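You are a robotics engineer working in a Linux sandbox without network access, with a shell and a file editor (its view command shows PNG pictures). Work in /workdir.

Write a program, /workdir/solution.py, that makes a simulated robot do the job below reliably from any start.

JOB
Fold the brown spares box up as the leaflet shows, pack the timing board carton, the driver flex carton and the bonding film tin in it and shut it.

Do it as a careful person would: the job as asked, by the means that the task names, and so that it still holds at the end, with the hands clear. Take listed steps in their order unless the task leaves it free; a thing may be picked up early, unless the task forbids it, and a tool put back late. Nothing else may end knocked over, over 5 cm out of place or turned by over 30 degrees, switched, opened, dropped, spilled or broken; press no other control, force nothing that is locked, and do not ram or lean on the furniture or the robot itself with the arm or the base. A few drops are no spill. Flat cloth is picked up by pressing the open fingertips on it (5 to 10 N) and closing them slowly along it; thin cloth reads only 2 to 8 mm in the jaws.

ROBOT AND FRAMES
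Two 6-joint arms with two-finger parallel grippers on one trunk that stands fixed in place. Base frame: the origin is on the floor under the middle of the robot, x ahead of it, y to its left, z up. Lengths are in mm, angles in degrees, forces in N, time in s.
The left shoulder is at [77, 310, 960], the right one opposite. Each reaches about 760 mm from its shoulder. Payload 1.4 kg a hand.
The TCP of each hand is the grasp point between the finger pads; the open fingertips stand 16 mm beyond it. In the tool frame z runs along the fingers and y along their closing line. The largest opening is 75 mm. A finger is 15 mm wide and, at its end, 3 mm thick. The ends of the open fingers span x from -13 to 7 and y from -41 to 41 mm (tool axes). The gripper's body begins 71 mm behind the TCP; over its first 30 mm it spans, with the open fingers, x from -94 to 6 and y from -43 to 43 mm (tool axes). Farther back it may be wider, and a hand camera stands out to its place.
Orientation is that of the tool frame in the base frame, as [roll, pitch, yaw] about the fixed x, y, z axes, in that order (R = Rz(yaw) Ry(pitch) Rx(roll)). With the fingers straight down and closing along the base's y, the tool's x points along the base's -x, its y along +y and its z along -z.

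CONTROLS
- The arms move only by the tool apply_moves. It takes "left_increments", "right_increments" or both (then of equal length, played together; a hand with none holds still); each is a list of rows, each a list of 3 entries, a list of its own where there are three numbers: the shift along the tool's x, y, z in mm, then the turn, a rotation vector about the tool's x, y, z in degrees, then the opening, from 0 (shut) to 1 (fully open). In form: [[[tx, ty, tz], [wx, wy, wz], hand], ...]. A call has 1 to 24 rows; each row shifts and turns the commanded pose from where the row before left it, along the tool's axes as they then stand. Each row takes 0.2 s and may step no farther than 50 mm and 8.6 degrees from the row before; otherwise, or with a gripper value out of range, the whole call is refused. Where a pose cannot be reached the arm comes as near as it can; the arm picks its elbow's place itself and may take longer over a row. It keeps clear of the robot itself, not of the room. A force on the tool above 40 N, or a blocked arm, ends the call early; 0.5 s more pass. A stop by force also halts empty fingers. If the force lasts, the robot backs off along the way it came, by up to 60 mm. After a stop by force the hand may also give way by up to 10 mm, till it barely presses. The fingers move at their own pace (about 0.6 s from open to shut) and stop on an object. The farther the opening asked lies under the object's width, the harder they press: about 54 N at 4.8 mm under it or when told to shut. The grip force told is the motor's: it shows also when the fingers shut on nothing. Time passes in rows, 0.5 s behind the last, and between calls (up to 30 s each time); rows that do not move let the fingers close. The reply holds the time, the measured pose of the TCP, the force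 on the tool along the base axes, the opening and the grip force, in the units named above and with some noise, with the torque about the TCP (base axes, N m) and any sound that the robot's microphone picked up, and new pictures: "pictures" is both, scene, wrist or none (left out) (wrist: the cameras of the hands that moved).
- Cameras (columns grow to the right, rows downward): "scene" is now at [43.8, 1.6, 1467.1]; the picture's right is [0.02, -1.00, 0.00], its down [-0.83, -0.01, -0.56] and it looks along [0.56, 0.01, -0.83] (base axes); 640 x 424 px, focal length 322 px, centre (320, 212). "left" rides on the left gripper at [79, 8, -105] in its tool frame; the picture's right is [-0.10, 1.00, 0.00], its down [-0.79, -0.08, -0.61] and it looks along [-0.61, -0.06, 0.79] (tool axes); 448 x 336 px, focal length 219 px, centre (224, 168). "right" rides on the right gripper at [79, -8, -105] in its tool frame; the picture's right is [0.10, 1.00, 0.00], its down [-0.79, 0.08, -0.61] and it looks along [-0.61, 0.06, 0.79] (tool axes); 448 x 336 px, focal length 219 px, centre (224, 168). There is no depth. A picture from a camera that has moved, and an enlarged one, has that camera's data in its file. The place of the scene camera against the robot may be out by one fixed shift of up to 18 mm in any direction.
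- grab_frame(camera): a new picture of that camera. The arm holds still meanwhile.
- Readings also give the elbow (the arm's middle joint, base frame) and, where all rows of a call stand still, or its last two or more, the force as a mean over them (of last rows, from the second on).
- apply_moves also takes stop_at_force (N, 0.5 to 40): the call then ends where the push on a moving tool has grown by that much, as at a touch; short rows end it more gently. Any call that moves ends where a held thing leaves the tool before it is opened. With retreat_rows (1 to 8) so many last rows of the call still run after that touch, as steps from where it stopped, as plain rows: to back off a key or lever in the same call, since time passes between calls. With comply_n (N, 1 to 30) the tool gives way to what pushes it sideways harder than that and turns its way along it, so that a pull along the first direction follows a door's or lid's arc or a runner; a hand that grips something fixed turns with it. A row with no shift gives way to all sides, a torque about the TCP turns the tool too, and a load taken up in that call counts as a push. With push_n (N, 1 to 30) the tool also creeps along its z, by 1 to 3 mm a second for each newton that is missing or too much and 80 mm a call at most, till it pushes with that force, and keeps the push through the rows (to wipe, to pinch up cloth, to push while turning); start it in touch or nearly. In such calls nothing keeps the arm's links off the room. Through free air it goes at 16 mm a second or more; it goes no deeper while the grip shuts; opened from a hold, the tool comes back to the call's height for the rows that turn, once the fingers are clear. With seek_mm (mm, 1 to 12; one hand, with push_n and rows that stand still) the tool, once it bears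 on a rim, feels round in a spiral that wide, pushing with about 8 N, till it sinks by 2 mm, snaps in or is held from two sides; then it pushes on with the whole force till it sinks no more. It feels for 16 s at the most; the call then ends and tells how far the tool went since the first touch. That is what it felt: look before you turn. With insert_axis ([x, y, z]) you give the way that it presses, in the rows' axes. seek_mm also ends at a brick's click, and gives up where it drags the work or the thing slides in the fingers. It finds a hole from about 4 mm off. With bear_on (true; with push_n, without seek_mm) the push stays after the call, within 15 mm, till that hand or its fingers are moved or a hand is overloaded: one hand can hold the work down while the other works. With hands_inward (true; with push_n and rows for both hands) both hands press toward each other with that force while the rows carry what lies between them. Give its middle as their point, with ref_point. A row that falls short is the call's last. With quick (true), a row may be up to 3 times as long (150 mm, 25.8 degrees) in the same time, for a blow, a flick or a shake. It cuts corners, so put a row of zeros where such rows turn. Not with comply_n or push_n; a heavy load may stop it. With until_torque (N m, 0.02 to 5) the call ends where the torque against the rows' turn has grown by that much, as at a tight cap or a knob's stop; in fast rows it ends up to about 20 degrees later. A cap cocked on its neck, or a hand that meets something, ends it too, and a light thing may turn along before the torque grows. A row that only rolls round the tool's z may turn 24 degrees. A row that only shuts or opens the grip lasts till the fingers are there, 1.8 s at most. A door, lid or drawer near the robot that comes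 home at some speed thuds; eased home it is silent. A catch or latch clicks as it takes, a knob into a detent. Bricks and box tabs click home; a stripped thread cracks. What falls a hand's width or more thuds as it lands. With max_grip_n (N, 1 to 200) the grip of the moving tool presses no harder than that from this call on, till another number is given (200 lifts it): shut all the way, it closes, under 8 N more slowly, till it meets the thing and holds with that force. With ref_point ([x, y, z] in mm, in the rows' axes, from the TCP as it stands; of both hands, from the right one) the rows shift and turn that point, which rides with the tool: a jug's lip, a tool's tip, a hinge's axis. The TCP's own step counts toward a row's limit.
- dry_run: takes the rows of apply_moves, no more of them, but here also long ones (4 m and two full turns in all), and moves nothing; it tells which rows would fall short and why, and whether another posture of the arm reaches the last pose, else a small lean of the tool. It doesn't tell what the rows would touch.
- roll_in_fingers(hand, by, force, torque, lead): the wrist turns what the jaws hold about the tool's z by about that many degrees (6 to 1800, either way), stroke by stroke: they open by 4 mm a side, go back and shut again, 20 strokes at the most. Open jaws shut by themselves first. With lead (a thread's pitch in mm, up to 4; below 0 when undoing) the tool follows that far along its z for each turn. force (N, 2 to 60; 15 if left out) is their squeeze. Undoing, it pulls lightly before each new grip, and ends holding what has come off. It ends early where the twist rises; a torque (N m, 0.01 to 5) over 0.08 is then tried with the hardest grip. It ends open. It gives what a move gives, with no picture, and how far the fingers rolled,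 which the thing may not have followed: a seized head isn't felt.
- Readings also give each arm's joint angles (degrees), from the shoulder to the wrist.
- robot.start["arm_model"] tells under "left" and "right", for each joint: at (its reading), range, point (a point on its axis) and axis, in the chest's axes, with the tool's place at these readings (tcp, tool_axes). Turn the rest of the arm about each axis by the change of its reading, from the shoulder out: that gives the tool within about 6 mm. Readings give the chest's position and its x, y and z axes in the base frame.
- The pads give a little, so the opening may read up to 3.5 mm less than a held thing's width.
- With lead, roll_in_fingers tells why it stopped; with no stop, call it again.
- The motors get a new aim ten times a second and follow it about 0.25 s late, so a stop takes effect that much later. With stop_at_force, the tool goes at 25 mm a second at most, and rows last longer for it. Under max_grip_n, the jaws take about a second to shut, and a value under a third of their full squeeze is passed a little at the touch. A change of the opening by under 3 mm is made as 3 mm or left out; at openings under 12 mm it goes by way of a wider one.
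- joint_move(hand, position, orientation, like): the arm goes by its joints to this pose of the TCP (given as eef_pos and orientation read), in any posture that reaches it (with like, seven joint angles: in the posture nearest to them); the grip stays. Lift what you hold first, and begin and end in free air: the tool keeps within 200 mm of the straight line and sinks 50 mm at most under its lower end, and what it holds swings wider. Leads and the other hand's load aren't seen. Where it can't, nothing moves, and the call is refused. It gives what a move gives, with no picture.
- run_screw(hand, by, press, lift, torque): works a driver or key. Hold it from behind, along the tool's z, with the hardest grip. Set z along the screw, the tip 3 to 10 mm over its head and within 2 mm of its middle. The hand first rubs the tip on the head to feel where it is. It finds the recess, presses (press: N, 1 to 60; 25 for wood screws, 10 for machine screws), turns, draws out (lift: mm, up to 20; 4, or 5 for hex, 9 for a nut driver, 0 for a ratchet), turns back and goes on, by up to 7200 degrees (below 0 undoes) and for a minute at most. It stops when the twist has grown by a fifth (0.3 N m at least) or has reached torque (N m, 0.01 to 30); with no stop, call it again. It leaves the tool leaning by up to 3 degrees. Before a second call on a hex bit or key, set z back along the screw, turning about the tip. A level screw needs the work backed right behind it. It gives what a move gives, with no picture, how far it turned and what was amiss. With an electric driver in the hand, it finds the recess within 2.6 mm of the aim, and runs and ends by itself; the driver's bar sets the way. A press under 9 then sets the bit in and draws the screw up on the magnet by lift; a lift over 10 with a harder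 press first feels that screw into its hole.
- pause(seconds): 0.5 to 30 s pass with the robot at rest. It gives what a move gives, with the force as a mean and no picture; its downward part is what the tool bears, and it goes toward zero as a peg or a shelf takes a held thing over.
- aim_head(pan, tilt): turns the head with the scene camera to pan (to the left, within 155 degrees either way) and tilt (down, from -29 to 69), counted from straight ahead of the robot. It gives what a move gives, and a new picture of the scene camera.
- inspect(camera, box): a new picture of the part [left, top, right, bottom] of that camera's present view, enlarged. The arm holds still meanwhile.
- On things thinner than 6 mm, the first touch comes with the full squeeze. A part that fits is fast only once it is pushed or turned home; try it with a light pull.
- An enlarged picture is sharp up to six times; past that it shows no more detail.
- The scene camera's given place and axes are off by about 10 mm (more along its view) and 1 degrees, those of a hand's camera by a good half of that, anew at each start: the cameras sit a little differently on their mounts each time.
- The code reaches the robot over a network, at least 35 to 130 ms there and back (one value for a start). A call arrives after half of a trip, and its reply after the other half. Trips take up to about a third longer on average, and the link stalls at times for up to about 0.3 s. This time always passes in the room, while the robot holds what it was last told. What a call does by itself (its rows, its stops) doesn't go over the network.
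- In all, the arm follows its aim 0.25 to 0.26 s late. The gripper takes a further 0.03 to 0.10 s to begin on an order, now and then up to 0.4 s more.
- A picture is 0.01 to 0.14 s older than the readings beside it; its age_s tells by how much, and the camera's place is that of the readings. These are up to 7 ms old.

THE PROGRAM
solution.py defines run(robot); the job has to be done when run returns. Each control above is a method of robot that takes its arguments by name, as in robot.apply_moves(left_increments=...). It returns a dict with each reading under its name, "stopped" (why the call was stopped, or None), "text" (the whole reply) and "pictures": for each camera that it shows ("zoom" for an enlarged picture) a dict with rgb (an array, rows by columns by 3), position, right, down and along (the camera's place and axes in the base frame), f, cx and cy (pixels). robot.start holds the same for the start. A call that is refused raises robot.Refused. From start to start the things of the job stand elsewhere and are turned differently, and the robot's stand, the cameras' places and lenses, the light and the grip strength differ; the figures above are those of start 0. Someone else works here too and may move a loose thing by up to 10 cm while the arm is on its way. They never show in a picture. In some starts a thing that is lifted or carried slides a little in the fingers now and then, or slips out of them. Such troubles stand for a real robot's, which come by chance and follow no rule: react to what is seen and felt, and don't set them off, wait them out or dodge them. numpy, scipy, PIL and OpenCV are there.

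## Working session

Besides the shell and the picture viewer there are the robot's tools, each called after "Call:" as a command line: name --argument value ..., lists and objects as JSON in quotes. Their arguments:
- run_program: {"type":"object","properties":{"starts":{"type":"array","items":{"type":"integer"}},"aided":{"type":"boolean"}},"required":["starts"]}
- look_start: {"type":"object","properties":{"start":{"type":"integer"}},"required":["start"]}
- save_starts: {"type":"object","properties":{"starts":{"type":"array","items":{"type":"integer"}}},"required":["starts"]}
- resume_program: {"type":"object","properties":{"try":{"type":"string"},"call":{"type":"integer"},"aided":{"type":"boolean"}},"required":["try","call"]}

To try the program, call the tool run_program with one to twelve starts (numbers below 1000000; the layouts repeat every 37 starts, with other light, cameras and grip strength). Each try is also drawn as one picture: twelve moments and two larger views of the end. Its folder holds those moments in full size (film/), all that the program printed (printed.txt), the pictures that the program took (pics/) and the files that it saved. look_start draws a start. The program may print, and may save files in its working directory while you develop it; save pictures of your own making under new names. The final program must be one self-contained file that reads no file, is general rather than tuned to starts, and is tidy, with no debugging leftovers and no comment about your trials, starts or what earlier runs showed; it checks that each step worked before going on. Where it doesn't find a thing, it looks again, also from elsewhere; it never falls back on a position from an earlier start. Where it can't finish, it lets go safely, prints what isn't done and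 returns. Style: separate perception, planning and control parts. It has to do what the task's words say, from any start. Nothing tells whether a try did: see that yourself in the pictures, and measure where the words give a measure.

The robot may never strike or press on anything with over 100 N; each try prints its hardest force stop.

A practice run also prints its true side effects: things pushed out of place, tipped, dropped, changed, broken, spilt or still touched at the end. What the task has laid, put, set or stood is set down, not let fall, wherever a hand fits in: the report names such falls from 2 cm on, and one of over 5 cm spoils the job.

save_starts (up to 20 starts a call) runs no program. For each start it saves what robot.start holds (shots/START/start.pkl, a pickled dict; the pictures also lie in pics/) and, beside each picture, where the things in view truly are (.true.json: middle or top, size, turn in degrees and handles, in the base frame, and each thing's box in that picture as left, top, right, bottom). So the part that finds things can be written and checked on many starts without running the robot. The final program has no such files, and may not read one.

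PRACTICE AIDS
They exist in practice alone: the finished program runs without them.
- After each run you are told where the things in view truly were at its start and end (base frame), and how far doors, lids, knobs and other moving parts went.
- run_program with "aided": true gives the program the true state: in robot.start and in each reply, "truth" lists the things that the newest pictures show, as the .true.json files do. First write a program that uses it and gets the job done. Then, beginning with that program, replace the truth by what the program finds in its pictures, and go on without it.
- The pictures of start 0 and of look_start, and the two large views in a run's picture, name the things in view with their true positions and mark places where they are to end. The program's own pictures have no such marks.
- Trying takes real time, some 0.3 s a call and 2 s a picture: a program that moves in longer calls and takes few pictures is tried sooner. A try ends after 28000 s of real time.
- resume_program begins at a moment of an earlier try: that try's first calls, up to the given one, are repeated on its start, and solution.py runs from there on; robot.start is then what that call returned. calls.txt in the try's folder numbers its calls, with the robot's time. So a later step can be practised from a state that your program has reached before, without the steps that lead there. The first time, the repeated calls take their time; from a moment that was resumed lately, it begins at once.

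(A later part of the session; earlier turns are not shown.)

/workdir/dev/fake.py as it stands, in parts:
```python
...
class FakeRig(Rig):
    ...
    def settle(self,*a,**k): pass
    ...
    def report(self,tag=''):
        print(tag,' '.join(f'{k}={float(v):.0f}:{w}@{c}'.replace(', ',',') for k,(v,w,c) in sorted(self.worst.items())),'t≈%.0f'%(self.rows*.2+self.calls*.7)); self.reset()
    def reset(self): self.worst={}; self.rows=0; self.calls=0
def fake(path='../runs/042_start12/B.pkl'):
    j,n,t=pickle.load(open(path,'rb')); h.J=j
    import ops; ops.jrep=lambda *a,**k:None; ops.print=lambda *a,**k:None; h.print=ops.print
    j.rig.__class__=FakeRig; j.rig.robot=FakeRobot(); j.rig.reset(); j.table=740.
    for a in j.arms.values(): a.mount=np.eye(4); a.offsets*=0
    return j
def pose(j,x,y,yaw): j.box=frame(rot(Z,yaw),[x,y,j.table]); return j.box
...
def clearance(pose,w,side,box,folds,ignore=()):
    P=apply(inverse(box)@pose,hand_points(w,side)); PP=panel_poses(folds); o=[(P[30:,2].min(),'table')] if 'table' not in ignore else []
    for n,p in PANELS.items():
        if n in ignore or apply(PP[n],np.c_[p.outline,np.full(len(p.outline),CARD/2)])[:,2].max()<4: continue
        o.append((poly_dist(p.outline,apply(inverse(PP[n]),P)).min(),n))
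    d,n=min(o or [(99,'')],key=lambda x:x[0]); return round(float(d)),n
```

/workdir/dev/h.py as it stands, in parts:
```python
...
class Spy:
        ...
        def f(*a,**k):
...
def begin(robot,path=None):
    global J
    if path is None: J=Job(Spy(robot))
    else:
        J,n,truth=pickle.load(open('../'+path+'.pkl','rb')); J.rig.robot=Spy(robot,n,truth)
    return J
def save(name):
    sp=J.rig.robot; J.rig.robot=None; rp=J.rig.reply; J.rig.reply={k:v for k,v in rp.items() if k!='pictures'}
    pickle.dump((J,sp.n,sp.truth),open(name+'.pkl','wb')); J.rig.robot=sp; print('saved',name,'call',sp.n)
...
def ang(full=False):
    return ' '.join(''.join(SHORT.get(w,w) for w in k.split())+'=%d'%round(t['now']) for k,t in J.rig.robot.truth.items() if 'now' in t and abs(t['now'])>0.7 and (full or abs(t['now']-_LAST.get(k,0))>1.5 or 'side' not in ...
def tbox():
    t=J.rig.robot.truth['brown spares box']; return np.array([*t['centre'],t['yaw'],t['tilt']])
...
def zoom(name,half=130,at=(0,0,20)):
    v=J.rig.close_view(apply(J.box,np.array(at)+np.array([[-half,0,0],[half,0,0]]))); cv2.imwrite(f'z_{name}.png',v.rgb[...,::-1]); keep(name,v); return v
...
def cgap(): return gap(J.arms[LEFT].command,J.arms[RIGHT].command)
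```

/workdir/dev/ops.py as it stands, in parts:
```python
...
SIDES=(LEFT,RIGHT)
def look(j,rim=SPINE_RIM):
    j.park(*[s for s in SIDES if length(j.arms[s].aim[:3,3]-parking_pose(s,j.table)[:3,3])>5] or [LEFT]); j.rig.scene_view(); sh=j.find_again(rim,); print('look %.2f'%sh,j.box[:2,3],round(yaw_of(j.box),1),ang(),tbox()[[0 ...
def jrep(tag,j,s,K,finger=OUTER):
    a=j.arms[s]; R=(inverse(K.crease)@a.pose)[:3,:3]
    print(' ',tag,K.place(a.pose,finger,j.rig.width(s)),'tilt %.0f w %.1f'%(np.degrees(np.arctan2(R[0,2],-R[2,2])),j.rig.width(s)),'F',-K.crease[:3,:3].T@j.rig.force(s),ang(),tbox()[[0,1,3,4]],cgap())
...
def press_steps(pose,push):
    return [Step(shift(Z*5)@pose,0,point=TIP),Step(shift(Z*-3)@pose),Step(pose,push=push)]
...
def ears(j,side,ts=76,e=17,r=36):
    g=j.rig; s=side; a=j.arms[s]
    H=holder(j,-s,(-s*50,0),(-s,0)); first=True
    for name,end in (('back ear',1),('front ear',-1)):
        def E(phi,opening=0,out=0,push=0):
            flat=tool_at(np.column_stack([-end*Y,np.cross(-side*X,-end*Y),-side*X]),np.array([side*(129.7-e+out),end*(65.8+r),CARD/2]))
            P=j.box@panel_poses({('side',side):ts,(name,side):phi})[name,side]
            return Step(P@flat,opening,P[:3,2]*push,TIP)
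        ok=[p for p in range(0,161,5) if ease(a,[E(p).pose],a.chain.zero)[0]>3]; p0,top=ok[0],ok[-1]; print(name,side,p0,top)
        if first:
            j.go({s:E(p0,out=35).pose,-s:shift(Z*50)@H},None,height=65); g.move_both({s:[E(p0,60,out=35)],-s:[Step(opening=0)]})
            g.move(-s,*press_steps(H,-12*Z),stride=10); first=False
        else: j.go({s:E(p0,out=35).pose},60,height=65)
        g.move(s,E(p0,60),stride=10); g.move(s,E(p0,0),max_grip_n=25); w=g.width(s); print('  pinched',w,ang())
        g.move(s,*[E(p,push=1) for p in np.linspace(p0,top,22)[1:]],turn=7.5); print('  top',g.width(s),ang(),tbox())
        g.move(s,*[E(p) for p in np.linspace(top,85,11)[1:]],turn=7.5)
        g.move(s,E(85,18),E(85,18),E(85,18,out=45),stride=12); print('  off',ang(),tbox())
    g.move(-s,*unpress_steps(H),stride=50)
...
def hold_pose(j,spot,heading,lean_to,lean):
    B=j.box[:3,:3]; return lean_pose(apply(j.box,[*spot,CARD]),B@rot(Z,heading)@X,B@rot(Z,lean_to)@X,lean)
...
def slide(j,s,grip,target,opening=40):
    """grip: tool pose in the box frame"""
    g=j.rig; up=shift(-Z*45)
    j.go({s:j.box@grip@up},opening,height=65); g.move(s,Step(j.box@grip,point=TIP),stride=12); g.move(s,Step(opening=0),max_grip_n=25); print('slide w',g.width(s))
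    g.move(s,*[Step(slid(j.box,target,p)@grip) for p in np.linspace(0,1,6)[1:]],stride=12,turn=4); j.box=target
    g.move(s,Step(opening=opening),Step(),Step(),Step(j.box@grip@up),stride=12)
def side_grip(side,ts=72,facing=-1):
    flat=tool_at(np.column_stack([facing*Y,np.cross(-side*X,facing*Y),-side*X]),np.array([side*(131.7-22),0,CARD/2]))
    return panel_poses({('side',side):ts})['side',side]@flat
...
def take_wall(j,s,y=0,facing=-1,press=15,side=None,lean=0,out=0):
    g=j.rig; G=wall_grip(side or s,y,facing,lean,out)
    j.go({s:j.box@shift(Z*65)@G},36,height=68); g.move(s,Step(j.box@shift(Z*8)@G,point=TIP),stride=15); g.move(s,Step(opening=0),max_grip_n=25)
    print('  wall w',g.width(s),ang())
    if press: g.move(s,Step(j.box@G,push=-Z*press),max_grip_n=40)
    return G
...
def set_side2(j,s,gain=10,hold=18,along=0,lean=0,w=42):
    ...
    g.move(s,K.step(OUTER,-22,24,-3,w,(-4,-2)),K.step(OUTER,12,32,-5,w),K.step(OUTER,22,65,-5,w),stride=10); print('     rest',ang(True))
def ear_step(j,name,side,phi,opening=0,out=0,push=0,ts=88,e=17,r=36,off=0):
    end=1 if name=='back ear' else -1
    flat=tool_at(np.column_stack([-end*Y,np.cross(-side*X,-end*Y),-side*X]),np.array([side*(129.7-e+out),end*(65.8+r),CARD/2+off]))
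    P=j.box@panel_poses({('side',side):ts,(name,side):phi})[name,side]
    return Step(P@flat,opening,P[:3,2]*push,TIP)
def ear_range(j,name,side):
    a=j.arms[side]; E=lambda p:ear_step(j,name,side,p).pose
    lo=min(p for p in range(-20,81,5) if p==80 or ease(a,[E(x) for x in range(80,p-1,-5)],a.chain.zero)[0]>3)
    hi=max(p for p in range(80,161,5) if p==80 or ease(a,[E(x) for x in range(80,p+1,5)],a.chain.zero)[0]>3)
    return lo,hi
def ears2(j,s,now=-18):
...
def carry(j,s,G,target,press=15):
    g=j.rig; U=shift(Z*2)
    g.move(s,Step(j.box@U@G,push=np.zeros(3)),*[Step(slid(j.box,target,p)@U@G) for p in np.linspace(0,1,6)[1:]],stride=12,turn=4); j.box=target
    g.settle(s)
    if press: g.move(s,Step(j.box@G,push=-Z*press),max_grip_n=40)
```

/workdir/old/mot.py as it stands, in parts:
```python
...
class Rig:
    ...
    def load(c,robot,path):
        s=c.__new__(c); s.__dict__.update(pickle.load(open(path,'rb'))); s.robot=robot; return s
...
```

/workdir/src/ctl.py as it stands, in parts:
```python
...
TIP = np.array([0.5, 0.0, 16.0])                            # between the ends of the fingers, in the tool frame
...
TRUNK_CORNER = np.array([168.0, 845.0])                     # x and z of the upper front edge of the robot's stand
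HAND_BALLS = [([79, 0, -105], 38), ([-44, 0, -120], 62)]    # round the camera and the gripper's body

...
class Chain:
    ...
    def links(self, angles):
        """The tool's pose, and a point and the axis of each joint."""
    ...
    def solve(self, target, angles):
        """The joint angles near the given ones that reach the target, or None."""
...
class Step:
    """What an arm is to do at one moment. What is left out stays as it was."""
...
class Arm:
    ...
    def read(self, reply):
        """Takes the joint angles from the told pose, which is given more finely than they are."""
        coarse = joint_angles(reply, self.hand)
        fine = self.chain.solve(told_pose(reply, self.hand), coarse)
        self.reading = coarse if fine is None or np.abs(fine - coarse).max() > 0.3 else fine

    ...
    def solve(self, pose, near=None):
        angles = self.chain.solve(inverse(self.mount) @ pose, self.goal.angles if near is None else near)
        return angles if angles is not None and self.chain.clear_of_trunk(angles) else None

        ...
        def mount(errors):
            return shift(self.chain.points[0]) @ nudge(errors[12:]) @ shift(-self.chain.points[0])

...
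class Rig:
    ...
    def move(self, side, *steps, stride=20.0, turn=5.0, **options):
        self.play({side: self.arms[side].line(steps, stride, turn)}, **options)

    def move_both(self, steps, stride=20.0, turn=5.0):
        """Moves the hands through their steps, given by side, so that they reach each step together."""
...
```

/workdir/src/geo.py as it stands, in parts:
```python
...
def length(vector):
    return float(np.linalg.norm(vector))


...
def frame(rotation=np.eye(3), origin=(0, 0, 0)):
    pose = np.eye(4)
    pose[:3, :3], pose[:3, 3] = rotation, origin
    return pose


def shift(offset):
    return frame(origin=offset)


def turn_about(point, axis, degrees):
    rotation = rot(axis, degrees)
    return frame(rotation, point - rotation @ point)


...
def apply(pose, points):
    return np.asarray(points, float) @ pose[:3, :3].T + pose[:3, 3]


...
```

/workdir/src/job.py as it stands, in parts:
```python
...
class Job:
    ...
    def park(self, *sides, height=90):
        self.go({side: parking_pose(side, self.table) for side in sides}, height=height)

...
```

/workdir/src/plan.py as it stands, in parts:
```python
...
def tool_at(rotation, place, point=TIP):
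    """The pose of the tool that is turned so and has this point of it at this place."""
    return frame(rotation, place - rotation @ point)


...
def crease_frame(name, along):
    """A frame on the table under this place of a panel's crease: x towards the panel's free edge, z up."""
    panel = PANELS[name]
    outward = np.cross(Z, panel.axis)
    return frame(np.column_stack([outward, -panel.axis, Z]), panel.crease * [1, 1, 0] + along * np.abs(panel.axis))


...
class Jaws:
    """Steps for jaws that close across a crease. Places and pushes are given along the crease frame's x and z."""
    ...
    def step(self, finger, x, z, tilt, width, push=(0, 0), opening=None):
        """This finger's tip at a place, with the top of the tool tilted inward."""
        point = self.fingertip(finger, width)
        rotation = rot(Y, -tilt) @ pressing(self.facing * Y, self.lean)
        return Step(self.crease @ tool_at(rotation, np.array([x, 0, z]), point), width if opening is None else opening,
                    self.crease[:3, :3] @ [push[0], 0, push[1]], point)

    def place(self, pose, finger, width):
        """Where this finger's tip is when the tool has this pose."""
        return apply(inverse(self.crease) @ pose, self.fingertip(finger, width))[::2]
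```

```bash
cd /workdir; cat >> dev/ops.py <<'E'
def hold(j,s,H,push):
    j.go({s:H@shift(-Z*65)},0,height=68); j.rig.move(s,Step(H@shift(-Z*6),point=TIP),stride=15); j.rig.move(s,*press_steps(H,push)[1:],stride=4)
def unhold(j,s,H):
    j.rig.move(s,Step(push=-Z*8),Step(shift(Z*-2)@H,push=np.zeros(3)),Step(shift(Z*4)@H),Step(H@shift(-Z*70)),stride=25)
def base_hold(j,s,x=35,lean=32,y=0,heading=270): return hold_pose(j,(s*x,y),heading,90-90*s,lean)
E
cat > dev/t15.py <<'E'
from fake import *
from ops import *
for x,lean,y,hd in ((35,32,0,270),(30,35,0,270),(45,25,0,270),(35,32,0,300),(35,32,0,240),(35,32,20,270),(35,32,-20,270)):
    j=fake(); g=j.rig; pose(j,362,0,-90)
    try:
        j.park(*SIDES); g.reset(); g.folds={('side',LEFT):92}; hold(j,LEFT,base_hold(j,LEFT,x,lean,y,hd),-20*Z); g.report(str((x,lean,y,hd))); g.folds=None
        set_side2(j,RIGHT,hold=1); g.report('    set')
        ears2(j,RIGHT); g.report('    ears')
    except Trouble as e: print(e)
E
cd dev; python3 t15.py | sed 's/elbow[^ ]* //; s/t≈.*//'
```

```text
(35, 32, 0, 270) boxl=3:('side',-1)@1 gap=462:(0,0)@2 jointl=17:3@0 strain=-12:l@2 trunk=57:l@2 
    set gap=11:(4,4)@3 jointr=17:3@0 strain=-9:r@3 trunk=80:r@3 
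    ears gap=3:(1,1)@4 jointr=5:5@7 strain=-1:r@0 trunk=13:r@8 
(30, 35, 0, 270) boxl=1:('side',-1)@2 gap=464:(0,0)@2 jointl=17:3@0 strain=-13:l@2 trunk=56:l@2 
    set gap=7:(4,4)@3 jointr=17:3@0 strain=-9:r@3 trunk=80:r@3 
    ears gap=8:(1,1)@4 jointr=5:5@7 strain=-1:r@0 trunk=13:r@8 
(45, 25, 0, 270) boxl=1:('side',-1)@2 gap=458:(0,0)@2 jointl=17:3@0 strain=-11:l@2 trunk=60:l@2 
    set gap=1:(1,1)@3 jointr=17:3@0 strain=-9:r@3 trunk=80:r@3 
    ears gap=-10:(1,1)@4 jointr=5:5@7 strain=-1:r@0 trunk=13:r@8 
(35, 32, 0, 300) boxl=-1:('side',-1)@1 gap=470:(0,0)@2 jointl=17:3@0 strain=-14:l@2 trunk=66:l@2 
    set gap=12:(4,4)@3 jointr=17:3@0 strain=-9:r@3 trunk=80:r@3 
    ears gap=11:(5,3)@11 jointr=5:5@7 strain=-1:r@0 trunk=13:r@8 
(35, 32, 0, 240) boxl=3:('side',-1)@1 gap=452:(0,0)@2 jointl=17:3@0 strain=-10:l@2 trunk=66:l@2 
    set gap=-9:(1,1)@3 jointr=17:3@0 strain=-9:r@3 trunk=80:r@3 
    ears gap=-20:(1,1)@4 jointr=5:5@7 strain=-1:r@0 trunk=13:r@8 
(35, 32, 20, 270) boxl=3:('side',-1)@1 gap=467:(0,0)@2 jointl=17:3@0 strain=-12:l@2 trunk=77:l@2 
    set gap=13:(4,4)@3 jointr=17:3@0 strain=-9:r@3 trunk=80:r@3 
    ears gap=3:(1,1)@4 jointr=5:5@7 strain=-1:r@0 trunk=13:r@8 
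(35, 32, -20, 270) boxl=3:('side',-1)@1 gap=458:(0,0)@2 jointl=17:3@0 strain=-12:l@2 trunk=38:l@2 
    set gap=13:(1,1)@3 jointr=17:3@0 strain=-9:r@3 trunk=80:r@3 
    ears gap=5:(1,1)@4 jointr=5:5@7 strain=-1:r@0 trunk=13:r@8 
```

```bash
cd /workdir; cat >> dev/ops.py <<'E'
def set_both(j,drop=4.5,hold=18,t=-15,first=13):
    g=j.rig; K={s:Jaws(j.box@crease_frame(('side',s),0),-s,0) for s in SIDES}
    both=lambda f,**k:g.move_both({s:f(s,lambda x,z,p=(0,0):K[s].step(0,x,z,t,0,p)) for s in SIDES},**k)
    at=lambda s:K[s].place(j.arms[s].pose,0,0)
    j.go({s:K[s].step(0,42,60,t,0).pose for s in SIDES},0,height=65)
    both(lambda s,S:[S(38,32)]); g.settle(*SIDES,within=2)
    both(lambda s,S:[S(22,32,(-1,0)),S(4,33,(-4,0)),S(-20,27,(-7,-3))],stride=8); ref={s:at(s) for s in SIDES}; print('  over',ref,ang(),tbox(),cgap())
    pz={s:first for s in SIDES}; t0=g.reply['clock']
    while g.reply['clock']<t0+hold:
        both(lambda s,S:[S(-22,24,(-6,-pz[s])),Step(),Step(),Step()]); got={s:ref[s][1]-at(s)[1] for s in SIDES}; print('   ',[(float(pz[s]),at(s)-ref[s]) for s in SIDES],ang())
        for s in SIDES: pz[s]=np.clip(pz[s]+(1.5 if got[s]<drop-1 else -4 if got[s]>drop-.3 else 0),4,20)
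    both(lambda s,S:[S(-18,27,(-4,-2)),S(14,34),S(26,65)],stride=10); print('     rest',ang(True),tbox())
def lid_hold(j,s): return base_hold(j,s,72,30,150)
def front2(j,G,s=RIGHT,f=-1,lo=20,along=0,w=42):
    g=j.rig; F=Jaws(j.box@crease_frame('front',along),f,0); h=-s
    up=turn_about(np.array([0,279.,0]),X,-3.5)
    j.go({s:F.step(OUTER,112,40,-lo,w).pose},w,height=65)
    g.move_both({h:[Step(j.box@up@G,push=np.zeros(3))],s:[F.step(OUTER,110,4,-lo,w)]},stride=10); g.settle(s,within=2); jrep('lifted',j,s,F)
    g.move(s,F.step(OUTER,84,4,-lo,w),stride=8); jrep('under',j,s,F)
    g.move_both({h:[Step(j.box@shift(Z*2)@G),Step(j.box@G,push=-20*Z+2*F.crease[:3,0])],s:[F.step(OUTER,86,10,-lo,w),F.step(OUTER,82,22,-lo,w,(-3,3))]},stride=6); jrep('down',j,s,F)
    g.move(s,F.step(OUTER,72,42,-lo,w,(-4,2)),stride=6); jrep('scooped',j,s,F)
    g.move(s,F.step(OUTER,47,64,-12,w,(-3,0)),F.step(OUTER,10,76,-8,w,(-3,0)),stride=8); jrep('upright',j,s,F)
    return F
E
cat > dev/t15.py <<'E'
from fake import *
from ops import *
j=fake(); g=j.rig; pose(j,362,0,-90); j.park(*SIDES); g.reset()
set_both(j,hold=1); g.report('set')
for s in (RIGHT,LEFT):
    g.folds={('side',LEFT):92,('side',RIGHT):92,('back ear',-s):-25}; H=lid_hold(j,-s); j.park(s); hold(j,-s,H,-12*Z); g.report('hold'); g.folds=None
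    ears2(j,s); g.report('ears'); unhold(j,-s,H)
for B in ((425,-20,-47),(420,-60,-47),(400,-20,-47),(420,-20,-60),(440,0,-60),(420,-40,-35)):
  for y,facing,lean in ((35,-1,0),(30,-1,20),(20,1,20),(-10,-1,30)):
    j=fake(); g=j.rig; pose(j,362,0,-90); j.park(*SIDES); g.reset()
    try:
        G=take_wall(j,LEFT,y,facing,0,lean=lean); carry(j,LEFT,G,frame(rot(Z,B[2]),[*B[:2],740]),0)
        F=front2(j,G); g.move(RIGHT,F.step(INNER,-20,72,-8,0,(-5,-3)),F.step(INNER,-35,48,-8,0,(-2,-10))); g.report(str((B,y,facing,lean)))
    except Trouble as e: print(B,y,facing,e)
E
cd dev; python3 t15.py | sed 's/strain[^ ]* //; s/t≈.*//'
```

```text
set elbowl=101:0@2 elbowr=101:0@2 gap=33:(4,4)@2 jointl=17:3@0 jointr=17:3@0 trunk=77:l@3 
hold boxl=13:table@3 boxr=43:('side',1)@0 elbowl=50:0@1 elbowr=101:0@0 gap=181:(1,1)@0 jointl=26:3@1 jointr=17:3@0 trunk=112:l@1 
ears elbowr=53:0@4 gap=56:(1,1)@4 jointr=5:5@7 trunk=13:r@8 
hold boxl=61:('back ear',-1)@1 boxr=13:table@4 elbowl=47:0@1 elbowr=50:0@2 gap=105:(0,1)@0 jointl=17:3@1 jointr=26:3@2 trunk=104:r@2 
ears elbowl=53:0@4 gap=56:(1,1)@4 jointl=5:5@7 trunk=13:l@8 
((425, -20, -47), 35, -1, 0) elbowl=80:0@0 elbowr=96:0@10 gap=-19:(5,5)@10 jointl=17:3@0 jointr=17:3@4 trunk=20:r@5 
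((425, -20, -47), 30, -1, 20) elbowl=46:0@0 elbowr=96:0@10 gap=10:(5,5)@10 jointl=1:3@0 jointr=17:3@4 trunk=20:r@5 
(425, -20, -47) 20 1 the left hand cannot reach [387.  86. 825.]
(425, -20, -47) -10 -1 the left hand cannot reach [360.  86. 824.]
((420, -60, -47), 35, -1, 0) elbowl=80:0@0 elbowr=104:0@10 gap=-16:(5,5)@10 jointl=17:3@0 jointr=17:3@4 trunk=16:r@5 
((420, -60, -47), 30, -1, 20) elbowl=46:0@0 elbowr=104:0@10 gap=10:(5,5)@10 jointl=1:3@0 jointr=17:3@4 trunk=16:r@5 
(420, -60, -47) 20 1 the left hand cannot reach [387.  86. 825.]
(420, -60, -47) -10 -1 the left hand cannot reach [360.  86. 824.]
(400, -20, -47) 35 -1 the right hand cannot reach [ 280. -133.  766.]
(400, -20, -47) 30 -1 the right hand cannot reach [ 280. -133.  766.]
(400, -20, -47) 20 1 the left hand cannot reach [387.  86. 825.]
(400, -20, -47) -10 -1 the left hand cannot reach [360.  86. 824.]
((420, -20, -60), 35, -1, 0) elbowl=80:0@0 elbowr=101:0@10 gap=-14:(5,5)@10 jointl=17:3@0 jointr=17:3@4 trunk=5:r@5 
((420, -20, -60), 30, -1, 20) elbowl=46:0@0 elbowr=101:0@10 gap=12:(5,5)@10 jointl=1:3@0 jointr=17:3@4 trunk=5:r@5 
(420, -20, -60) 20 1 the left hand cannot reach [387.  86. 825.]
(420, -20, -60) -10 -1 the left hand cannot reach [360.  86. 824.]
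((440, 0, -60), 35, -1, 0) elbowl=77:0@5 elbowr=92:0@10 gap=-16:(5,5)@10 jointl=17:3@0 jointr=17:3@4 trunk=24:r@5 
((440, 0, -60), 30, -1, 20) elbowl=46:0@0 elbowr=92:0@10 gap=12:(5,5)@10 jointl=1:3@0 jointr=17:3@4 trunk=24:r@5 
(440, 0, -60) 20 1 the left hand cannot reach [387.  86. 825.]
(440, 0, -60) -10 -1 the left hand cannot reach [360.  86. 824.]
((420, -40, -35), 35, -1, 0) elbowl=80:0@0 elbowr=96:0@10 gap=-17:(5,5)@10 jointl=17:3@0 jointr=17:3@4 trunk=36:r@5 
((420, -40, -35), 30, -1, 20) elbowl=46:0@0 elbowr=96:0@10 gap=9:(5,5)@10 jointl=1:3@0 jointr=17:3@4 trunk=36:r@5 
(420, -40, -35) 20 1 the left hand cannot reach [387.  86. 825.]
(420, -40, -35) -10 -1 the left hand cannot reach [360.  86. 824.]
```

```bash
cd /workdir; cat > dev/t15.py <<'E'
from fake import *
from ops import *
for B in ((425,-20,-47),):
  for y,facing,lean,al in ((40,-1,0,30),(40,-1,10,20),(40,-1,10,30),(40,-1,15,20),(40,-1,15,0),(40,-1,10,40)):
    j=fake(); g=j.rig; pose(j,362,0,-90); j.park(*SIDES); g.reset()
    try:
        G=take_wall(j,LEFT,y,facing,0,lean=lean); carry(j,LEFT,G,frame(rot(Z,B[2]),[*B[:2],740]),0)
        F=front2(j,G,along=al); g.move(RIGHT,F.step(INNER,-20,72,-8,0,(-5,-3)),F.step(INNER,-35,48,-8,0,(-2,-10))); g.report(str((B,y,facing,lean,al)))
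        print(clearance(j.box@G,3,LEFT,j.box,{('side',LEFT):90,('back ear',LEFT):85,('front ear',LEFT):90,'front':90,'top':30},[('side',LEFT),'table']))
    except Trouble as e: print(B,y,facing,e)
E
cd dev; python3 t15.py | sed 's/strain[^ ]* //; s/t≈.*//'
```

```text
((425, -20, -47), 40, -1, 0, 30) elbowl=78:0@0 elbowr=94:0@10 gap=5:(5,5)@10 jointl=17:3@0 jointr=17:3@4 trunk=40:r@5 
(2, ('back ear', -1))
((425, -20, -47), 40, -1, 10, 20) elbowl=62:0@0 elbowr=95:0@10 gap=6:(5,5)@10 jointl=16:3@0 jointr=17:3@4 trunk=34:r@5 
(0, ('back ear', -1))
((425, -20, -47), 40, -1, 10, 30) elbowl=62:0@0 elbowr=94:0@10 gap=13:(5,5)@10 jointl=16:3@0 jointr=17:3@4 trunk=40:r@5 
(0, ('back ear', -1))
((425, -20, -47), 40, -1, 15, 20) elbowl=52:0@0 elbowr=95:0@10 gap=16:(5,5)@10 jointl=7:3@0 jointr=17:3@4 trunk=34:r@5 
(0, ('back ear', -1))
((425, -20, -47), 40, -1, 15, 0) elbowl=52:0@0 elbowr=96:0@10 gap=9:(5,5)@10 jointl=7:3@0 jointr=17:3@4 trunk=20:r@5 
(0, ('back ear', -1))
((425, -20, -47), 40, -1, 10, 40) elbowl=62:0@0 elbowr=93:0@10 gap=21:(5,5)@10 jointl=16:3@0 jointr=17:3@4 trunk=47:r@5 
(0, ('back ear', -1))
```

```bash
cd /workdir; sed -i "s/def front2(j,G,s=RIGHT,f=-1,lo=20,along=0,w=42):/def front2(j,G,s=RIGHT,f=-1,lo=20,along=0,w=42,lean=0):/; s/F=Jaws(j.box@crease_frame('front',along),f,0); h=-s/F=Jaws(j.box@crease_frame('front',along),f,lean); h=-s/" dev/ops.py; cat > dev/t15.py <<'E'
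from fake import *
from ops import *
for B in ((425,-20,-47),(425,-20,-60),(440,0,-70)):
  for y,facing,lean,al,wl in ((10,-1,0,20,-15),(10,-1,0,0,-15),(10,-1,0,0,-25),(10,-1,0,20,-8)):
    j=fake(); g=j.rig; pose(j,362,0,-90); j.park(*SIDES); g.reset()
    try:
        G=take_wall(j,LEFT,y,facing,0,lean=lean); carry(j,LEFT,G,frame(rot(Z,B[2]),[*B[:2],740]),0)
        F=front2(j,G,along=al,lean=wl); g.move(RIGHT,F.step(INNER,-20,72,-8,0,(-5,-3)),F.step(INNER,-35,48,-8,0,(-2,-10))); g.report(str((B,y,facing,lean,al,wl)))
    except Trouble as e: print(B,y,facing,e)
print(clearance(j.box@G,3,LEFT,j.box,{('side',LEFT):90,('back ear',LEFT):85,('front ear',LEFT):90,'front':90,'top':30},[('side',LEFT),'table']))
E
cd dev; python3 t15.py | sed 's/strain[^ ]* //; s/t≈.*//'
```

```text
((425, -20, -47), 10, -1, 0, 20, -15) elbowl=88:0@0 elbowr=88:0@10 gap=23:(5,5)@10 jointl=17:3@0 jointr=17:3@4 trunk=53:r@5 
((425, -20, -47), 10, -1, 0, 0, -15) elbowl=88:0@0 elbowr=91:0@10 gap=5:(5,5)@10 jointl=17:3@0 jointr=17:3@4 trunk=41:r@5 
((425, -20, -47), 10, -1, 0, 0, -25) elbowl=88:0@0 elbowr=85:0@10 gap=28:(5,5)@10 jointl=17:3@0 jointr=17:3@4 trunk=58:r@5 
((425, -20, -47), 10, -1, 0, 20, -8) elbowl=88:0@0 elbowr=92:0@10 gap=7:(5,5)@10 jointl=17:3@0 jointr=17:3@4 trunk=42:r@5 
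((425, -20, -60), 10, -1, 0, 20, -15) elbowl=84:0@5 elbowr=99:0@10 gap=24:(5,5)@10 jointl=17:3@0 jointr=17:3@4 trunk=33:r@5 
((425, -20, -60), 10, -1, 0, 0, -15) elbowl=84:0@5 elbowr=100:0@10 gap=6:(5,5)@10 jointl=17:3@0 jointr=17:3@4 trunk=24:r@5 
((425, -20, -60), 10, -1, 0, 0, -25) elbowl=84:0@5 elbowr=98:0@10 gap=28:(5,5)@10 jointl=17:3@0 jointr=17:3@4 trunk=38:r@5 
((425, -20, -60), 10, -1, 0, 20, -8) elbowl=84:0@5 elbowr=100:0@10 gap=7:(5,5)@10 jointl=17:3@0 jointr=17:3@4 trunk=24:r@5 
((440, 0, -70), 10, -1, 0, 20, -15) elbowl=75:0@5 elbowr=99:0@10 gap=29:(5,5)@10 jointl=17:3@0 jointr=17:5@4 trunk=38:r@5 
((440, 0, -70), 10, -1, 0, 0, -15) elbowl=75:0@5 elbowr=98:0@10 gap=11:(5,5)@10 jointl=17:3@0 jointr=13:5@4 trunk=32:r@5 
((440, 0, -70), 10, -1, 0, 0, -25) elbowl=75:0@5 elbowr=100:0@10 gap=33:(5,5)@10 jointl=17:3@0 jointr=17:3@4 trunk=44:r@5 
((440, 0, -70), 10, -1, 0, 20, -8) elbowl=75:0@5 elbowr=98:0@10 gap=12:(5,5)@10 jointl=17:3@0 jointr=12:5@4 trunk=32:r@5 
(12, ('back ear', -1))
```

```bash
cd /workdir; python3 - <<'E'
s=open('dev/ops.py').read()
i=s.index('def front2')
s=s[:i]+'''def front2(j,G,s=RIGHT,f=-1,lo=22,along=20,lean=-15):
    g=j.rig; F=Jaws(j.box@crease_frame('front',along),f,lean); h=-s; out=F.crease[:3,0]; S=lambda x,z,t,p=(0,0):F.step(INNER,x+2.7,z,t,0,p)
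    up=turn_about(np.array([0,279.,0]),X,-3)
    j.go({s:S(112,40,-lo).pose},0,height=65)
    g.move_both({h:[Step(j.box@up@G,push=np.zeros(3))],s:[S(108,4,-lo)]},stride=10); g.settle(s,within=2); jrep('lifted',j,s,F)
    g.move_both({h:[Step(push=out*2)],s:[S(87,4,-lo,(-2,0))]},stride=8); jrep('under',j,s,F)
    g.move_both({h:[Step(j.box@shift(Z*2)@G,push=4*out-3*Z),Step(j.box@G,push=-20*Z+3*out)],s:[S(88,6,-lo,(-5,3)),S(86,16,-lo,(-6,3))]},stride=5); jrep('down',j,s,F)
    g.move(s,S(72,42,-lo,(-5,2)),stride=6); jrep('scooped',j,s,F)
    g.move(s,S(47,64,-12,(-3,0)),S(10,78,-8,(-3,0)),stride=8); jrep('upright',j,s,F)
    return F
def roll2(j,F,s=RIGHT):
    g=j.rig; S=lambda x,z,t,p=(0,0),w=0:F.step(INNER,x,z,t,w,p)
    g.move(s,S(-5,82,-5,(-6,0)),stride=8); jrep('r up',j,s,F,INNER)
    g.move(s,S(-22,76,0,(-6,-3)),stride=6); jrep('r 45',j,s,F,INNER)
    g.move(s,S(-33,58,0,(-2,-7)),stride=6); jrep('r 80',j,s,F,INNER)
    g.move(s,S(-35,48,0,(0,-9)),stride=6); jrep('r 90',j,s,F,INNER); zoom('flat')
    g.move(s,S(-35,44,8,(0,-9),50),stride=6); jrep('r open',j,s,F,INNER)
    g.move(s,S(-32,30,0,(2,-8),44),stride=5); jrep('r down',j,s,F,INNER)
    g.move(s,S(-25,18,0,(2,-4),34),stride=5); jrep('r down2',j,s,F,INNER); zoom('down')
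    g.move(s,F.step(0,-3,14,0,0),max_grip_n=30); jrep('r shut',j,s,F,INNER)
    g.move(s,F.step(0,-3,14,0,0),max_grip_n=200); jrep('r shut2',j,s,F,INNER)
'''
open('dev/ops.py','w').write(s)
E
cat > dev/e22.py <<'E'
from ops import *
def run(robot):
    j=begin(robot,'037_start12/sides'); g=j.rig; look(j)
    G=side_grip(RIGHT,70); slide(j,RIGHT,G,frame(rot(Z,-90),[368,0,j.table])); look(j)
    set_both(j); look(j); save('set')
    for s in (RIGHT,LEFT):
        H=lid_hold(j,-s); hold(j,-s,H,-12*Z); ears2(j,s,-22); unhold(j,-s,H); j.park(*SIDES)
    look(j); zoom('ears'); save('ears')
    G=take_wall(j,LEFT,10,-1,0); carry(j,LEFT,G,frame(rot(Z,-55),[435,-20,j.table]),0); j.G=G; save('B')
    F=front2(j,G); j.F=F; save('front'); roll2(j,F); s=RIGHT
    g.move(s,F.step(0,-3,14,0,40),F.step(0,-3,14,0,40),F.step(0,-3,70,0,40)); j.park(RIGHT); zoom('tray'); print(ang(True)); save('tray')
E
cat > dev/t15.py <<'E'
from fake import *
from ops import *
import ops; ops.zoom=lambda *a:0
j=fake(); g=j.rig; pose(j,362,0,-90); j.park(*SIDES); g.reset()
G=take_wall(j,LEFT,10,-1,0); carry(j,LEFT,G,frame(rot(Z,-55),[425,-20,740]),0)
F=front2(j,G); g.report(); roll2(j,F); g.report()
E
cd dev; python3 t15.py | sed 's/strain[^ ]* //; s/t≈.*//'
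```

```text
 elbowl=88:0@0 elbowr=106:0@4 gap=70:(1,5)@9 jointl=17:3@0 jointr=17:3@4 trunk=19:r@5 
 elbowr=80:0@4 gap=16:(1,5)@2 jointr=27:3@4 trunk=142:r@6 
```

Call:
resume_program --try "037_start12" --call 101 --aided true

```text
start 12: the program crashed; ended at 263 s after 47 calls; force stops 0; side effects: spares lid is still touched; picture: runs/048_start12/film.png
truly, at the start (base frame, mm): brown spares box middle [407.0, 56.0, 741.0], turned -94.0 degrees; timing board carton middle [461.0, 271.0, 749.0], turned -92.0 degrees; brown spares box inside top [408.0, 56.0, 743.0], turned -94.0 degrees; driver flex carton middle [341.0, -255.0, 749.0], turned -70.0 degrees; bonding film tin middle [511.0, -257.0, 749.0], turned -98.0 degrees; brown spares box front wall middle [315.0, 63.0, 741.0], turned to -0.0 degrees (shut 90.0, open 0.0); brown spares box wall top middle [289.0, 65.0, 741.0], turned to -0.0 degrees (shut 90.0, open 0.0); brown spares box inner wall middle [264.0, 66.0, 741.0], turned to 0.0 degrees (shut 90.0, open 0.0); brown spares box left front ear middle [321.0, 172.0, 741.0], turned to -0.0 degrees (shut 90.0, open 0.0); brown spares box left side middle [415.0, 165.0, 741.0], turned to 0.0 degrees (shut 90.0, open 0.0); brown spares box right front ear middle [304.0, -46.0, 741.0], turned to -0.0 degrees (shut 90.0, open 0.0); brown spares box right side middle [398.0, -53.0, 741.0], turned to 0.0 degrees (shut 90.0, open 0.0); brown spares box back wall middle [498.0, 49.0, 741.0], turned to -0.0 degrees (shut 90.0, open 0.0); brown spares box left back ear middle [506.0, 158.0, 741.0], turned to 0.0 degrees (shut 90.0, open 0.0); brown spares box right back ear middle [489.0, -60.0, 741.0], turned to 0.0 degrees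 (shut 90.0, open 0.0); brown spares box lid middle [584.0, 43.0, 741.0], turned to 0.0 degrees (shut 90.0, open 0.0)
truly, at the end (base frame, mm): brown spares box middle [356.0, -2.0, 742.0], turned -90.0 degrees; timing board carton middle [461.0, 271.0, 749.0], turned -92.0 degrees; brown spares box inside top [357.0, -2.0, 743.0], turned -90.0 degrees; driver flex carton middle [341.0, -255.0, 749.0], turned -70.0 degrees; bonding film tin middle [511.0, -257.0, 749.0], turned -98.0 degrees; brown spares box left lid wing middle [537.0, 96.0, 742.0], turned to 0.2 degrees (shut 90.0, open 0.0); brown spares box right front ear middle [262.0, -95.0, 764.0], turned to -11.8 degrees (shut 90.0, open 0.0); brown spares box left back ear middle [446.0, 91.0, 764.0], turned to -12.9 degrees (shut 90.0, open 0.0); brown spares box lid middle [534.0, -3.0, 741.0], turned to 0.1 degrees (shut 90.0, open 0.0); brown spares box back wall middle [447.0, -2.0, 741.0], turned to -0.1 degrees (shut 90.0, open 0.0); brown spares box right side middle [355.0, -90.0, 764.0], turned to 87.7 degrees (shut 90.0, open 0.0); brown spares box front wall middle [264.0, -2.0, 742.0], turned to 0.4 degrees (shut 90.0, open 0.0); brown spares box wall top middle [238.0, -2.0, 742.0], turned to -0.1 degrees (shut 90.0, open 0.0); brown spares box inner wall middle [212.0, -2.0, 742.0], turned to -0.0 degrees (shut 90.0, open 0.0); brown spares box lid flap middle [616.0, -3.0, 742.0], turned to 0.0 degrees (shut 90.0, open 0.0); brown spares box left side middle [356.0, 85.0, 764.0], turned to 88.0 degrees (shut 90.0, open 0.0)
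truly, parts that move: brown spares box front wall turns from 90 (shut) to 0 (open) degrees: -0 at the start, -0 to 0.4 on the way, 0.4 at the end; brown spares box wall top turns from 90 (shut) to 0 (open) degrees: -0 at the start, -0.1 to -0 on the way, -0.1 at the end; brown spares box inner wall turns from 90 (shut) to 0 (open) degrees: 0 at the start, 0 to 0 on the way, -0 at the end; brown spares box left front ear turns from 90 (shut) to 0 (open) degrees: -0 at the start, -27.8 to -0 on the way, -13 at the end; brown spares box left side turns from 90 (shut) to 0 (open) degrees: 0 at the start, 0 to 148.2 on the way, 88 at the end; brown spares box right front ear turns from 90 (shut) to 0 (open) degrees: -0 at the start, -26.3 to -0 on the way, -11.8 at the end; brown spares box right side turns from 90 (shut) to 0 (open) degrees: 0 at the start, 0 to 147.4 on the way, 87.7 at the end; brown spares box back wall turns from 90 (shut) to 0 (open) degrees: -0 at the start, -1.2 to 0.1 on the way, -0.1 at the end
ar=-3 Rbear=-3 [357.  -3. 741. -90.   0.] (33, (4, 4))
    [(13.0, array([-2.9, -2.1])), (13.0, array([-2.6, -2.1]))] Lfear=-12 Lside=143 Rfear=-10 Rside=142 Lbear=-12 Rbear=-10
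    [(14.5, array([-4. , -3.4])), (14.5, array([-3.4, -3.4]))] Lfear=-19 Lside=145 Rfear=-16 Rside=144 Lbear=-19 Rbear=-16
    [(16.0, array([-4.7, -4.7])), (16.0, array([-4. , -3.9]))] Lfear=-24 Lside=148 Rfear=-20 Rside=146 Lbear=-25 Rbear=-21
    [(12.0, array([-5.1, -5.3])), (16.0, array([-4.4, -4.3]))] Lfear=-28 Rfear=-24 Lbear=-28 Rbear=-24
    [(8.0, array([-5.1, -5.6])), (12.0, array([-4.4, -4.9]))] Rfear=-26 Rbear=-26
    [(4.0, array([-4.7, -5.6])), (8.0, array([-4.6, -4.8]))] Rside=147
    [(4.0, array([-4.6, -5.5])), (4.0, array([-4. , -4.3]))] 
    [(4.0, array([-4.6, -5.5])), (4.0, array([-4. , -4.3]))] 
    [(4.0, array([-4.6, -5.4])), (4.0, array([-4. , -4.3]))] 
    [(4.0, array([-4.6, -5.4])), (4.0, array([-4. , -4.3]))] 
    [(4.0, array([-4.6, -5.4])), (4.0, array([-4. , -4.3]))] 
    [(4.0, array([-4.5, -5.3])), (4.0, array([-4. , -4.3]))] 
     rest Lfear=-13 Lside=88 Rfear=-12 Rside=88 Lbear=-13 Rbear=-12 [356.  -3. 742. -90.   0.]
look 0.85 [370.2   0.7] -90.8 Lfear=-13 Lside=88 Rfear=-12 Rside=88 Lbear=-13 Rbear=-12 [356.  -3. -90.   0.]
saved set call 134
back ear 1 -20 155
  pinched 30.6 
  top 2.4 b=-1 Rbear=155 lid=1 [356.  -2. 742. -90.   0.]
  off Rbear=80 [356.  -2. 742. -90.   0.]
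front ear 1 10 160
Traceback (most recent call last):
  File "/workdir/dev/e22.py", line 7, in run
    H=lid_hold(j,-s); hold(j,-s,H,-12*Z); ears2(j,s,-22); unhold(j,-s,H); j.park(*SIDES)
                                          ~~~~~^^^^^^^^^
  File "/workdir/dev/ops.py", line 158, in ears2
    g.move(s,E(p0,70,off=off,r=30),stride=10); g.move(s,E(p0,30,r=33),E(p0,0),stride=8,max_grip_n=25); g.move(s,Step()); print('  pinched',g.width(s),ang())
    ~~~~~~^^^^^^^^^^^^^^^^^^^^^^^^^^^^^^^^^^^
  File "/workdir/src/ctl.py", line 278, in move
    self.play({side: self.arms[side].line(steps, stride, turn)}, **options)
    ~~~~~~~~~^^^^^^^^^^^^^^^^^^^^^^^^^^^^^^^^^^^^^^^^^^^^^^^^^^^^^^^^^^^^^^
  File "/workdir/src/ctl.py", line 275, in play
    raise Trouble('a move was stopped: ' + (reply['stopped'] or 'out of reach'))
geo.Trouble: a move was stopped: out of reach
```

```bash
cd /workdir; grep -n -i "reach" runs/048*/text.txt | cut -c1-400; tail -4 runs/048*/log.txt | cut -c1-200; head -c 700 runs/048*/printed.txt
```

```text
925:right hand out of reach, approached as far as the arm can: row 1 (row 1: the arm would meet the robot's body; short by 9.0 mm and 0.0 degrees)
    right q[  54.     6.2  137.9   32.1   86.9 -116.7] strain[ 0.5  7.4  3.  -9.8  0.4  0.7] F[-0.3  0.9 -0.2] w70.5
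148 joint_move t=263.3 rows=0 Lfear=-13 Lside=88 Rfear=-12 Rside=88 Lbear=-13 Rbear=80
    left q[16.3 68.6 54.1 49.4 62.2 16.1] strain[ 0.   3.3  1.6  0.4  6.6 -1.2] F[-0.8  0.3 -9.5] w0.0
    right q[  53.9    6.1  137.9   32.1   86.8 -116.7] strain[ 0.1  0.1 -0.   0.   0.1  0. ] F[-0.7 -0.  -0.1] w70.5
look 0.80 [409.1  30.3] -93.3 Lside=69 Rside=70 [394.  27. -93.   0.]
slide w 2.4
look 0.75 [369.7  -1.4] -90.8  [355.  -5. -90.   0.]
  over {-1: array([-25.5,  27.6]), 1: array([-25.3,  25.8])} Lfear=-3 Lside=138 Rfear=-3 Rside=138 Lbear=-3 Rbear=-3 [357.  -3. 741. -90.   0.] (33, (4, 4))
    [(13.0, array([-2.9, -2.1])), (13.0, array([-2.6, -2.1]))] Lfear=-12 Lside=143 Rfear=-10 Rside=142 Lbear=-12 Rbear=-10
    [(14.5, array([-4. , -3.4])), (14.5, array([-3.4, -3.4]))] Lfear=-19 Lside=145 Rfear=-16 Rside=144 Lbear=-19 Rbear=-16
    [(16.0, array([-4.7, -4.7])), (16.0, array([-4. , -3.9]))] Lfear=-24 Lside=148 Rfear=-20 Rside=146 Lbear=-25 Rbear=-21
    [(12.0, array([-5.1, -5.3])), (16.0
```

```bash
cd /workdir; python3 - <<'E'
s=open('dev/ops.py').read()
s=s.replace("ts=88,e=17,r=36,off=0):","ts=88,e=19,r=36,off=0,lean=15):")
s=s.replace("flat=tool_at(np.column_stack([-end*Y,np.cross(-side*X,-end*Y),-side*X]),np.array([side*(129.7-e+out),end*(65.8+r),CARD/2+off]))","flat=tool_at(np.column_stack([-end*Y,np.cross(-side*X,-end*Y),-side*X])@rot(Y,-lean),np.array([side*(129.7-e+out),end*(65.8+r),CARD/2+off]))")
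s=s.replace("g.move(s,E(p0,30,r=33),E(p0,0),stride=8,max_grip_n=25); g.move(s,Step());","g.move(s,E(p0,30,r=33),E(p0,12),stride=8,max_grip_n=25); g.move(s,Step(opening=0));")
s=s.replace("for p in range(-20,81,5) if p==80","for p in range(-10,81,5) if p==80")
open('dev/ops.py','w').write(s)
E
cat > dev/t15.py <<'E'
from fake import *
from ops import *
j=fake(); g=j.rig
for x in (350,365,380,400):
    pose(j,x,0,-90); print(x,[(n,ear_range(j,n,RIGHT)) for n in ('back ear','front ear')]); a=j.arms[RIGHT]
    P=ear_step(j,'front ear',RIGHT,10,off=-18).pose; print(a.chain.links(a.solve(P,a.chain.zero))[1][3:].ravel())
    j.park(*SIDES); hold(j,LEFT,lid_hold(j,LEFT),-12*Z); g.reset(); ears2(j,RIGHT,-13); g.report('ears')
print(a.chain.links(np.array([54,6.2,137.9,32.1,86.9,-116.7]))[1].ravel())
E
cd dev; python3 t15.py | sed 's/strain[^ ]* //; s/t≈.*//'
```

```text
350 [('back ear', (-10, 145)), ('front ear', (20, 160))]Traceback (most recent call last):
  File "/workdir/dev/t15.py", line 6, in <module>
    P=ear_step(j,'front ear',RIGHT,10,off=-18).pose; print(a.chain.links(a.solve(P,a.chain.zero))[1][3:].ravel())
                                                           ~~~~~~~~~~~~~^^^^^^^^^^^^^^^^^^^^^^^^^
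  File "/workdir/src/ctl.py", line 43, in links
    for point, axis, angle in zip(self.points, self.axes, angles - self.zero):
                                                          ~~~~~~~^~~~~~~~~~~
TypeError: unsupported operand type(s) for -: 'NoneType' and 'float'
```

```bash
cd /workdir; cat > dev/t15.py <<'E'
from fake import *
from ops import *
j=fake(); g=j.rig; a=j.arms[RIGHT]
for q in ([54,6.2,137.9,32.1,86.9,-116.7],[54.5,13.6,140.9,22.3,87.3,-116]):
    p,pts,ax=a.chain.links(np.array(q)); print(pts[2:].ravel(),p[:3,3],[length(np.maximum(apply(p,c)[::2]-TRUNK_CORNER,0))-r for c,r in HAND_BALLS],apply(p,HAND_BALLS[1][0]))
print(a.chain.low,a.chain.high)
for x in (350,365,380,400):
    pose(j,x,0,-90); print(x,[(n,ear_range(j,n,RIGHT)) for n in ('back ear','front ear')])
    j.park(*SIDES); hold(j,LEFT,lid_hold(j,LEFT),-12*Z); g.reset(); ears2(j,RIGHT,-13); g.report('ears')
E
cd dev; python3 t15.py | sed 's/strain[^ ]* //; s/t≈.*//'; python3 - <<'E'
import sys; sys.path.insert(0,'.')
from h import *
j,n,t=pickle.load(open('../runs/048_start12/set.pkl','rb')); print(j.box[:3,3],[a.mount[:3,3] for a in j.arms.values()],[a.offsets for a in j.arms.values()])
E
```

```text
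[  88.5 -260.8 1222.5  201.5 -105.2 1059.2  227.6  -69.3  988.   204.2  -98.3  950.2] [247.  -94.1 818.8] [137.28251649503108, 38.893258638225774] [204.1 -97.3 939.2]
[ 107.7 -233.2 1216.6  200.3 -103.3 1021.3  225.7  -67.7  949.7  202.5  -97.3  912.2] [245.1 -95.  780.8] [122.50627361231642, 3.9430680388331325] [202.4 -96.5 901.2]
[-148.  -88.    2.  -88.    2. -118.] [173. 118. 175.  88. 178. 118.]
350 [('back ear', (-10, 145)), ('front ear', (20, 160))]
ears elbowr=87:0@6 gap=108:(1,1)@4 jointr=2:5@7 trunk=15:r@11 
365 [('back ear', (-10, 145)), ('front ear', (20, 160))]
ears elbowr=82:0@6 gap=108:(1,1)@4 jointr=0:5@7 trunk=29:r@11 
380 [('back ear', (-10, 145)), ('front ear', (25, 160))]
ears elbowr=77:0@6 gap=109:(1,1)@4 jointr=3:5@7 trunk=44:r@11 
400 [('back ear', (-10, 140)), ('front ear', (25, 160))]
[370.2   0.7 749.7] [array([24.1, 14.2,  3.8]), array([31.1,  0.7,  3.3])] [array([ 0.5, -0.2, -0.6, -1.3, -0.2,  2.2]), array([-0.1, -0.7, -0.3,  2.7,  1.6,  1.3])]Traceback (most recent call last):
  File "/workdir/dev/t15.py", line 9, in <module>
    j.park(*SIDES); hold(j,LEFT,lid_hold(j,LEFT),-12*Z); g.reset(); ears2(j,RIGHT,-13); g.report('ears')
                    ~~~~^^^^^^^^^^^^^^^^^^^^^^^^^^^^^^^
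  File "/workdir/dev/ops.py", line 168, in hold
    j.go({s:H@shift(-Z*65)},0,height=68); j.rig.move(s,Step(H@shift(-Z*6),point=TIP),stride=15); j.rig.move(s,*press_steps(H,push)[1:],stride=4)
    ~~~~^^^^^^^^^^^^^^^^^^^^^^^^^^^^^^^^
  File "/workdir/src/job.py", line 25, in go
    self.rig.play({side: transit(self.arms[side], pose, self.table + height, opening)
                         ~~~~~~~^^^^^^^^^^^^^^^^^^^^^^^^^^^^^^^^^^^^^^^^^^^^^^^^^^^^^
  File "/workdir/src/plan.py", line 69, in transit
    raise Trouble(f'the {arm.hand} hand cannot reach {pose[:3, 3].round()}')
geo.Trouble: the left hand cannot reach [550. 112. 813.]
```

```bash
cd /workdir; sed -i 's/HAND_BALLS = \[(\[79, 0, -105\], 38), (\[-44, 0, -120\], 62)\]/HAND_BALLS = [([79, 0, -105], 43), ([-44, 0, -120], 67)]/' src/ctl.py; sed -i 's/a.chain.zero)\[0\]>3)$/a.chain.zero)[0]>5)/' dev/ops.py; cat > dev/e22.py <<'E'
from ops import *
def run(robot):
    j=begin(robot,'048_start12/set'); g=j.rig
    for s in (RIGHT,LEFT):
        H=lid_hold(j,-s); hold(j,-s,H,-12*Z); ears2(j,s,-13); unhold(j,-s,H); j.park(*SIDES)
    look(j); zoom('ears'); save('ears')
    G=take_wall(j,LEFT,10,-1,0); carry(j,LEFT,G,frame(rot(Z,-55),[445,-20,j.table]),0); j.G=G; save('B')
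    F=front2(j,G); j.F=F; save('front'); roll2(j,F); s=RIGHT
    g.move(s,F.step(0,-3,14,0,40),F.step(0,-3,14,0,40),F.step(0,-3,70,0,40)); j.park(RIGHT); zoom('tray'); print(ang(True)); save('tray')
E
```

```text
(no output)
```

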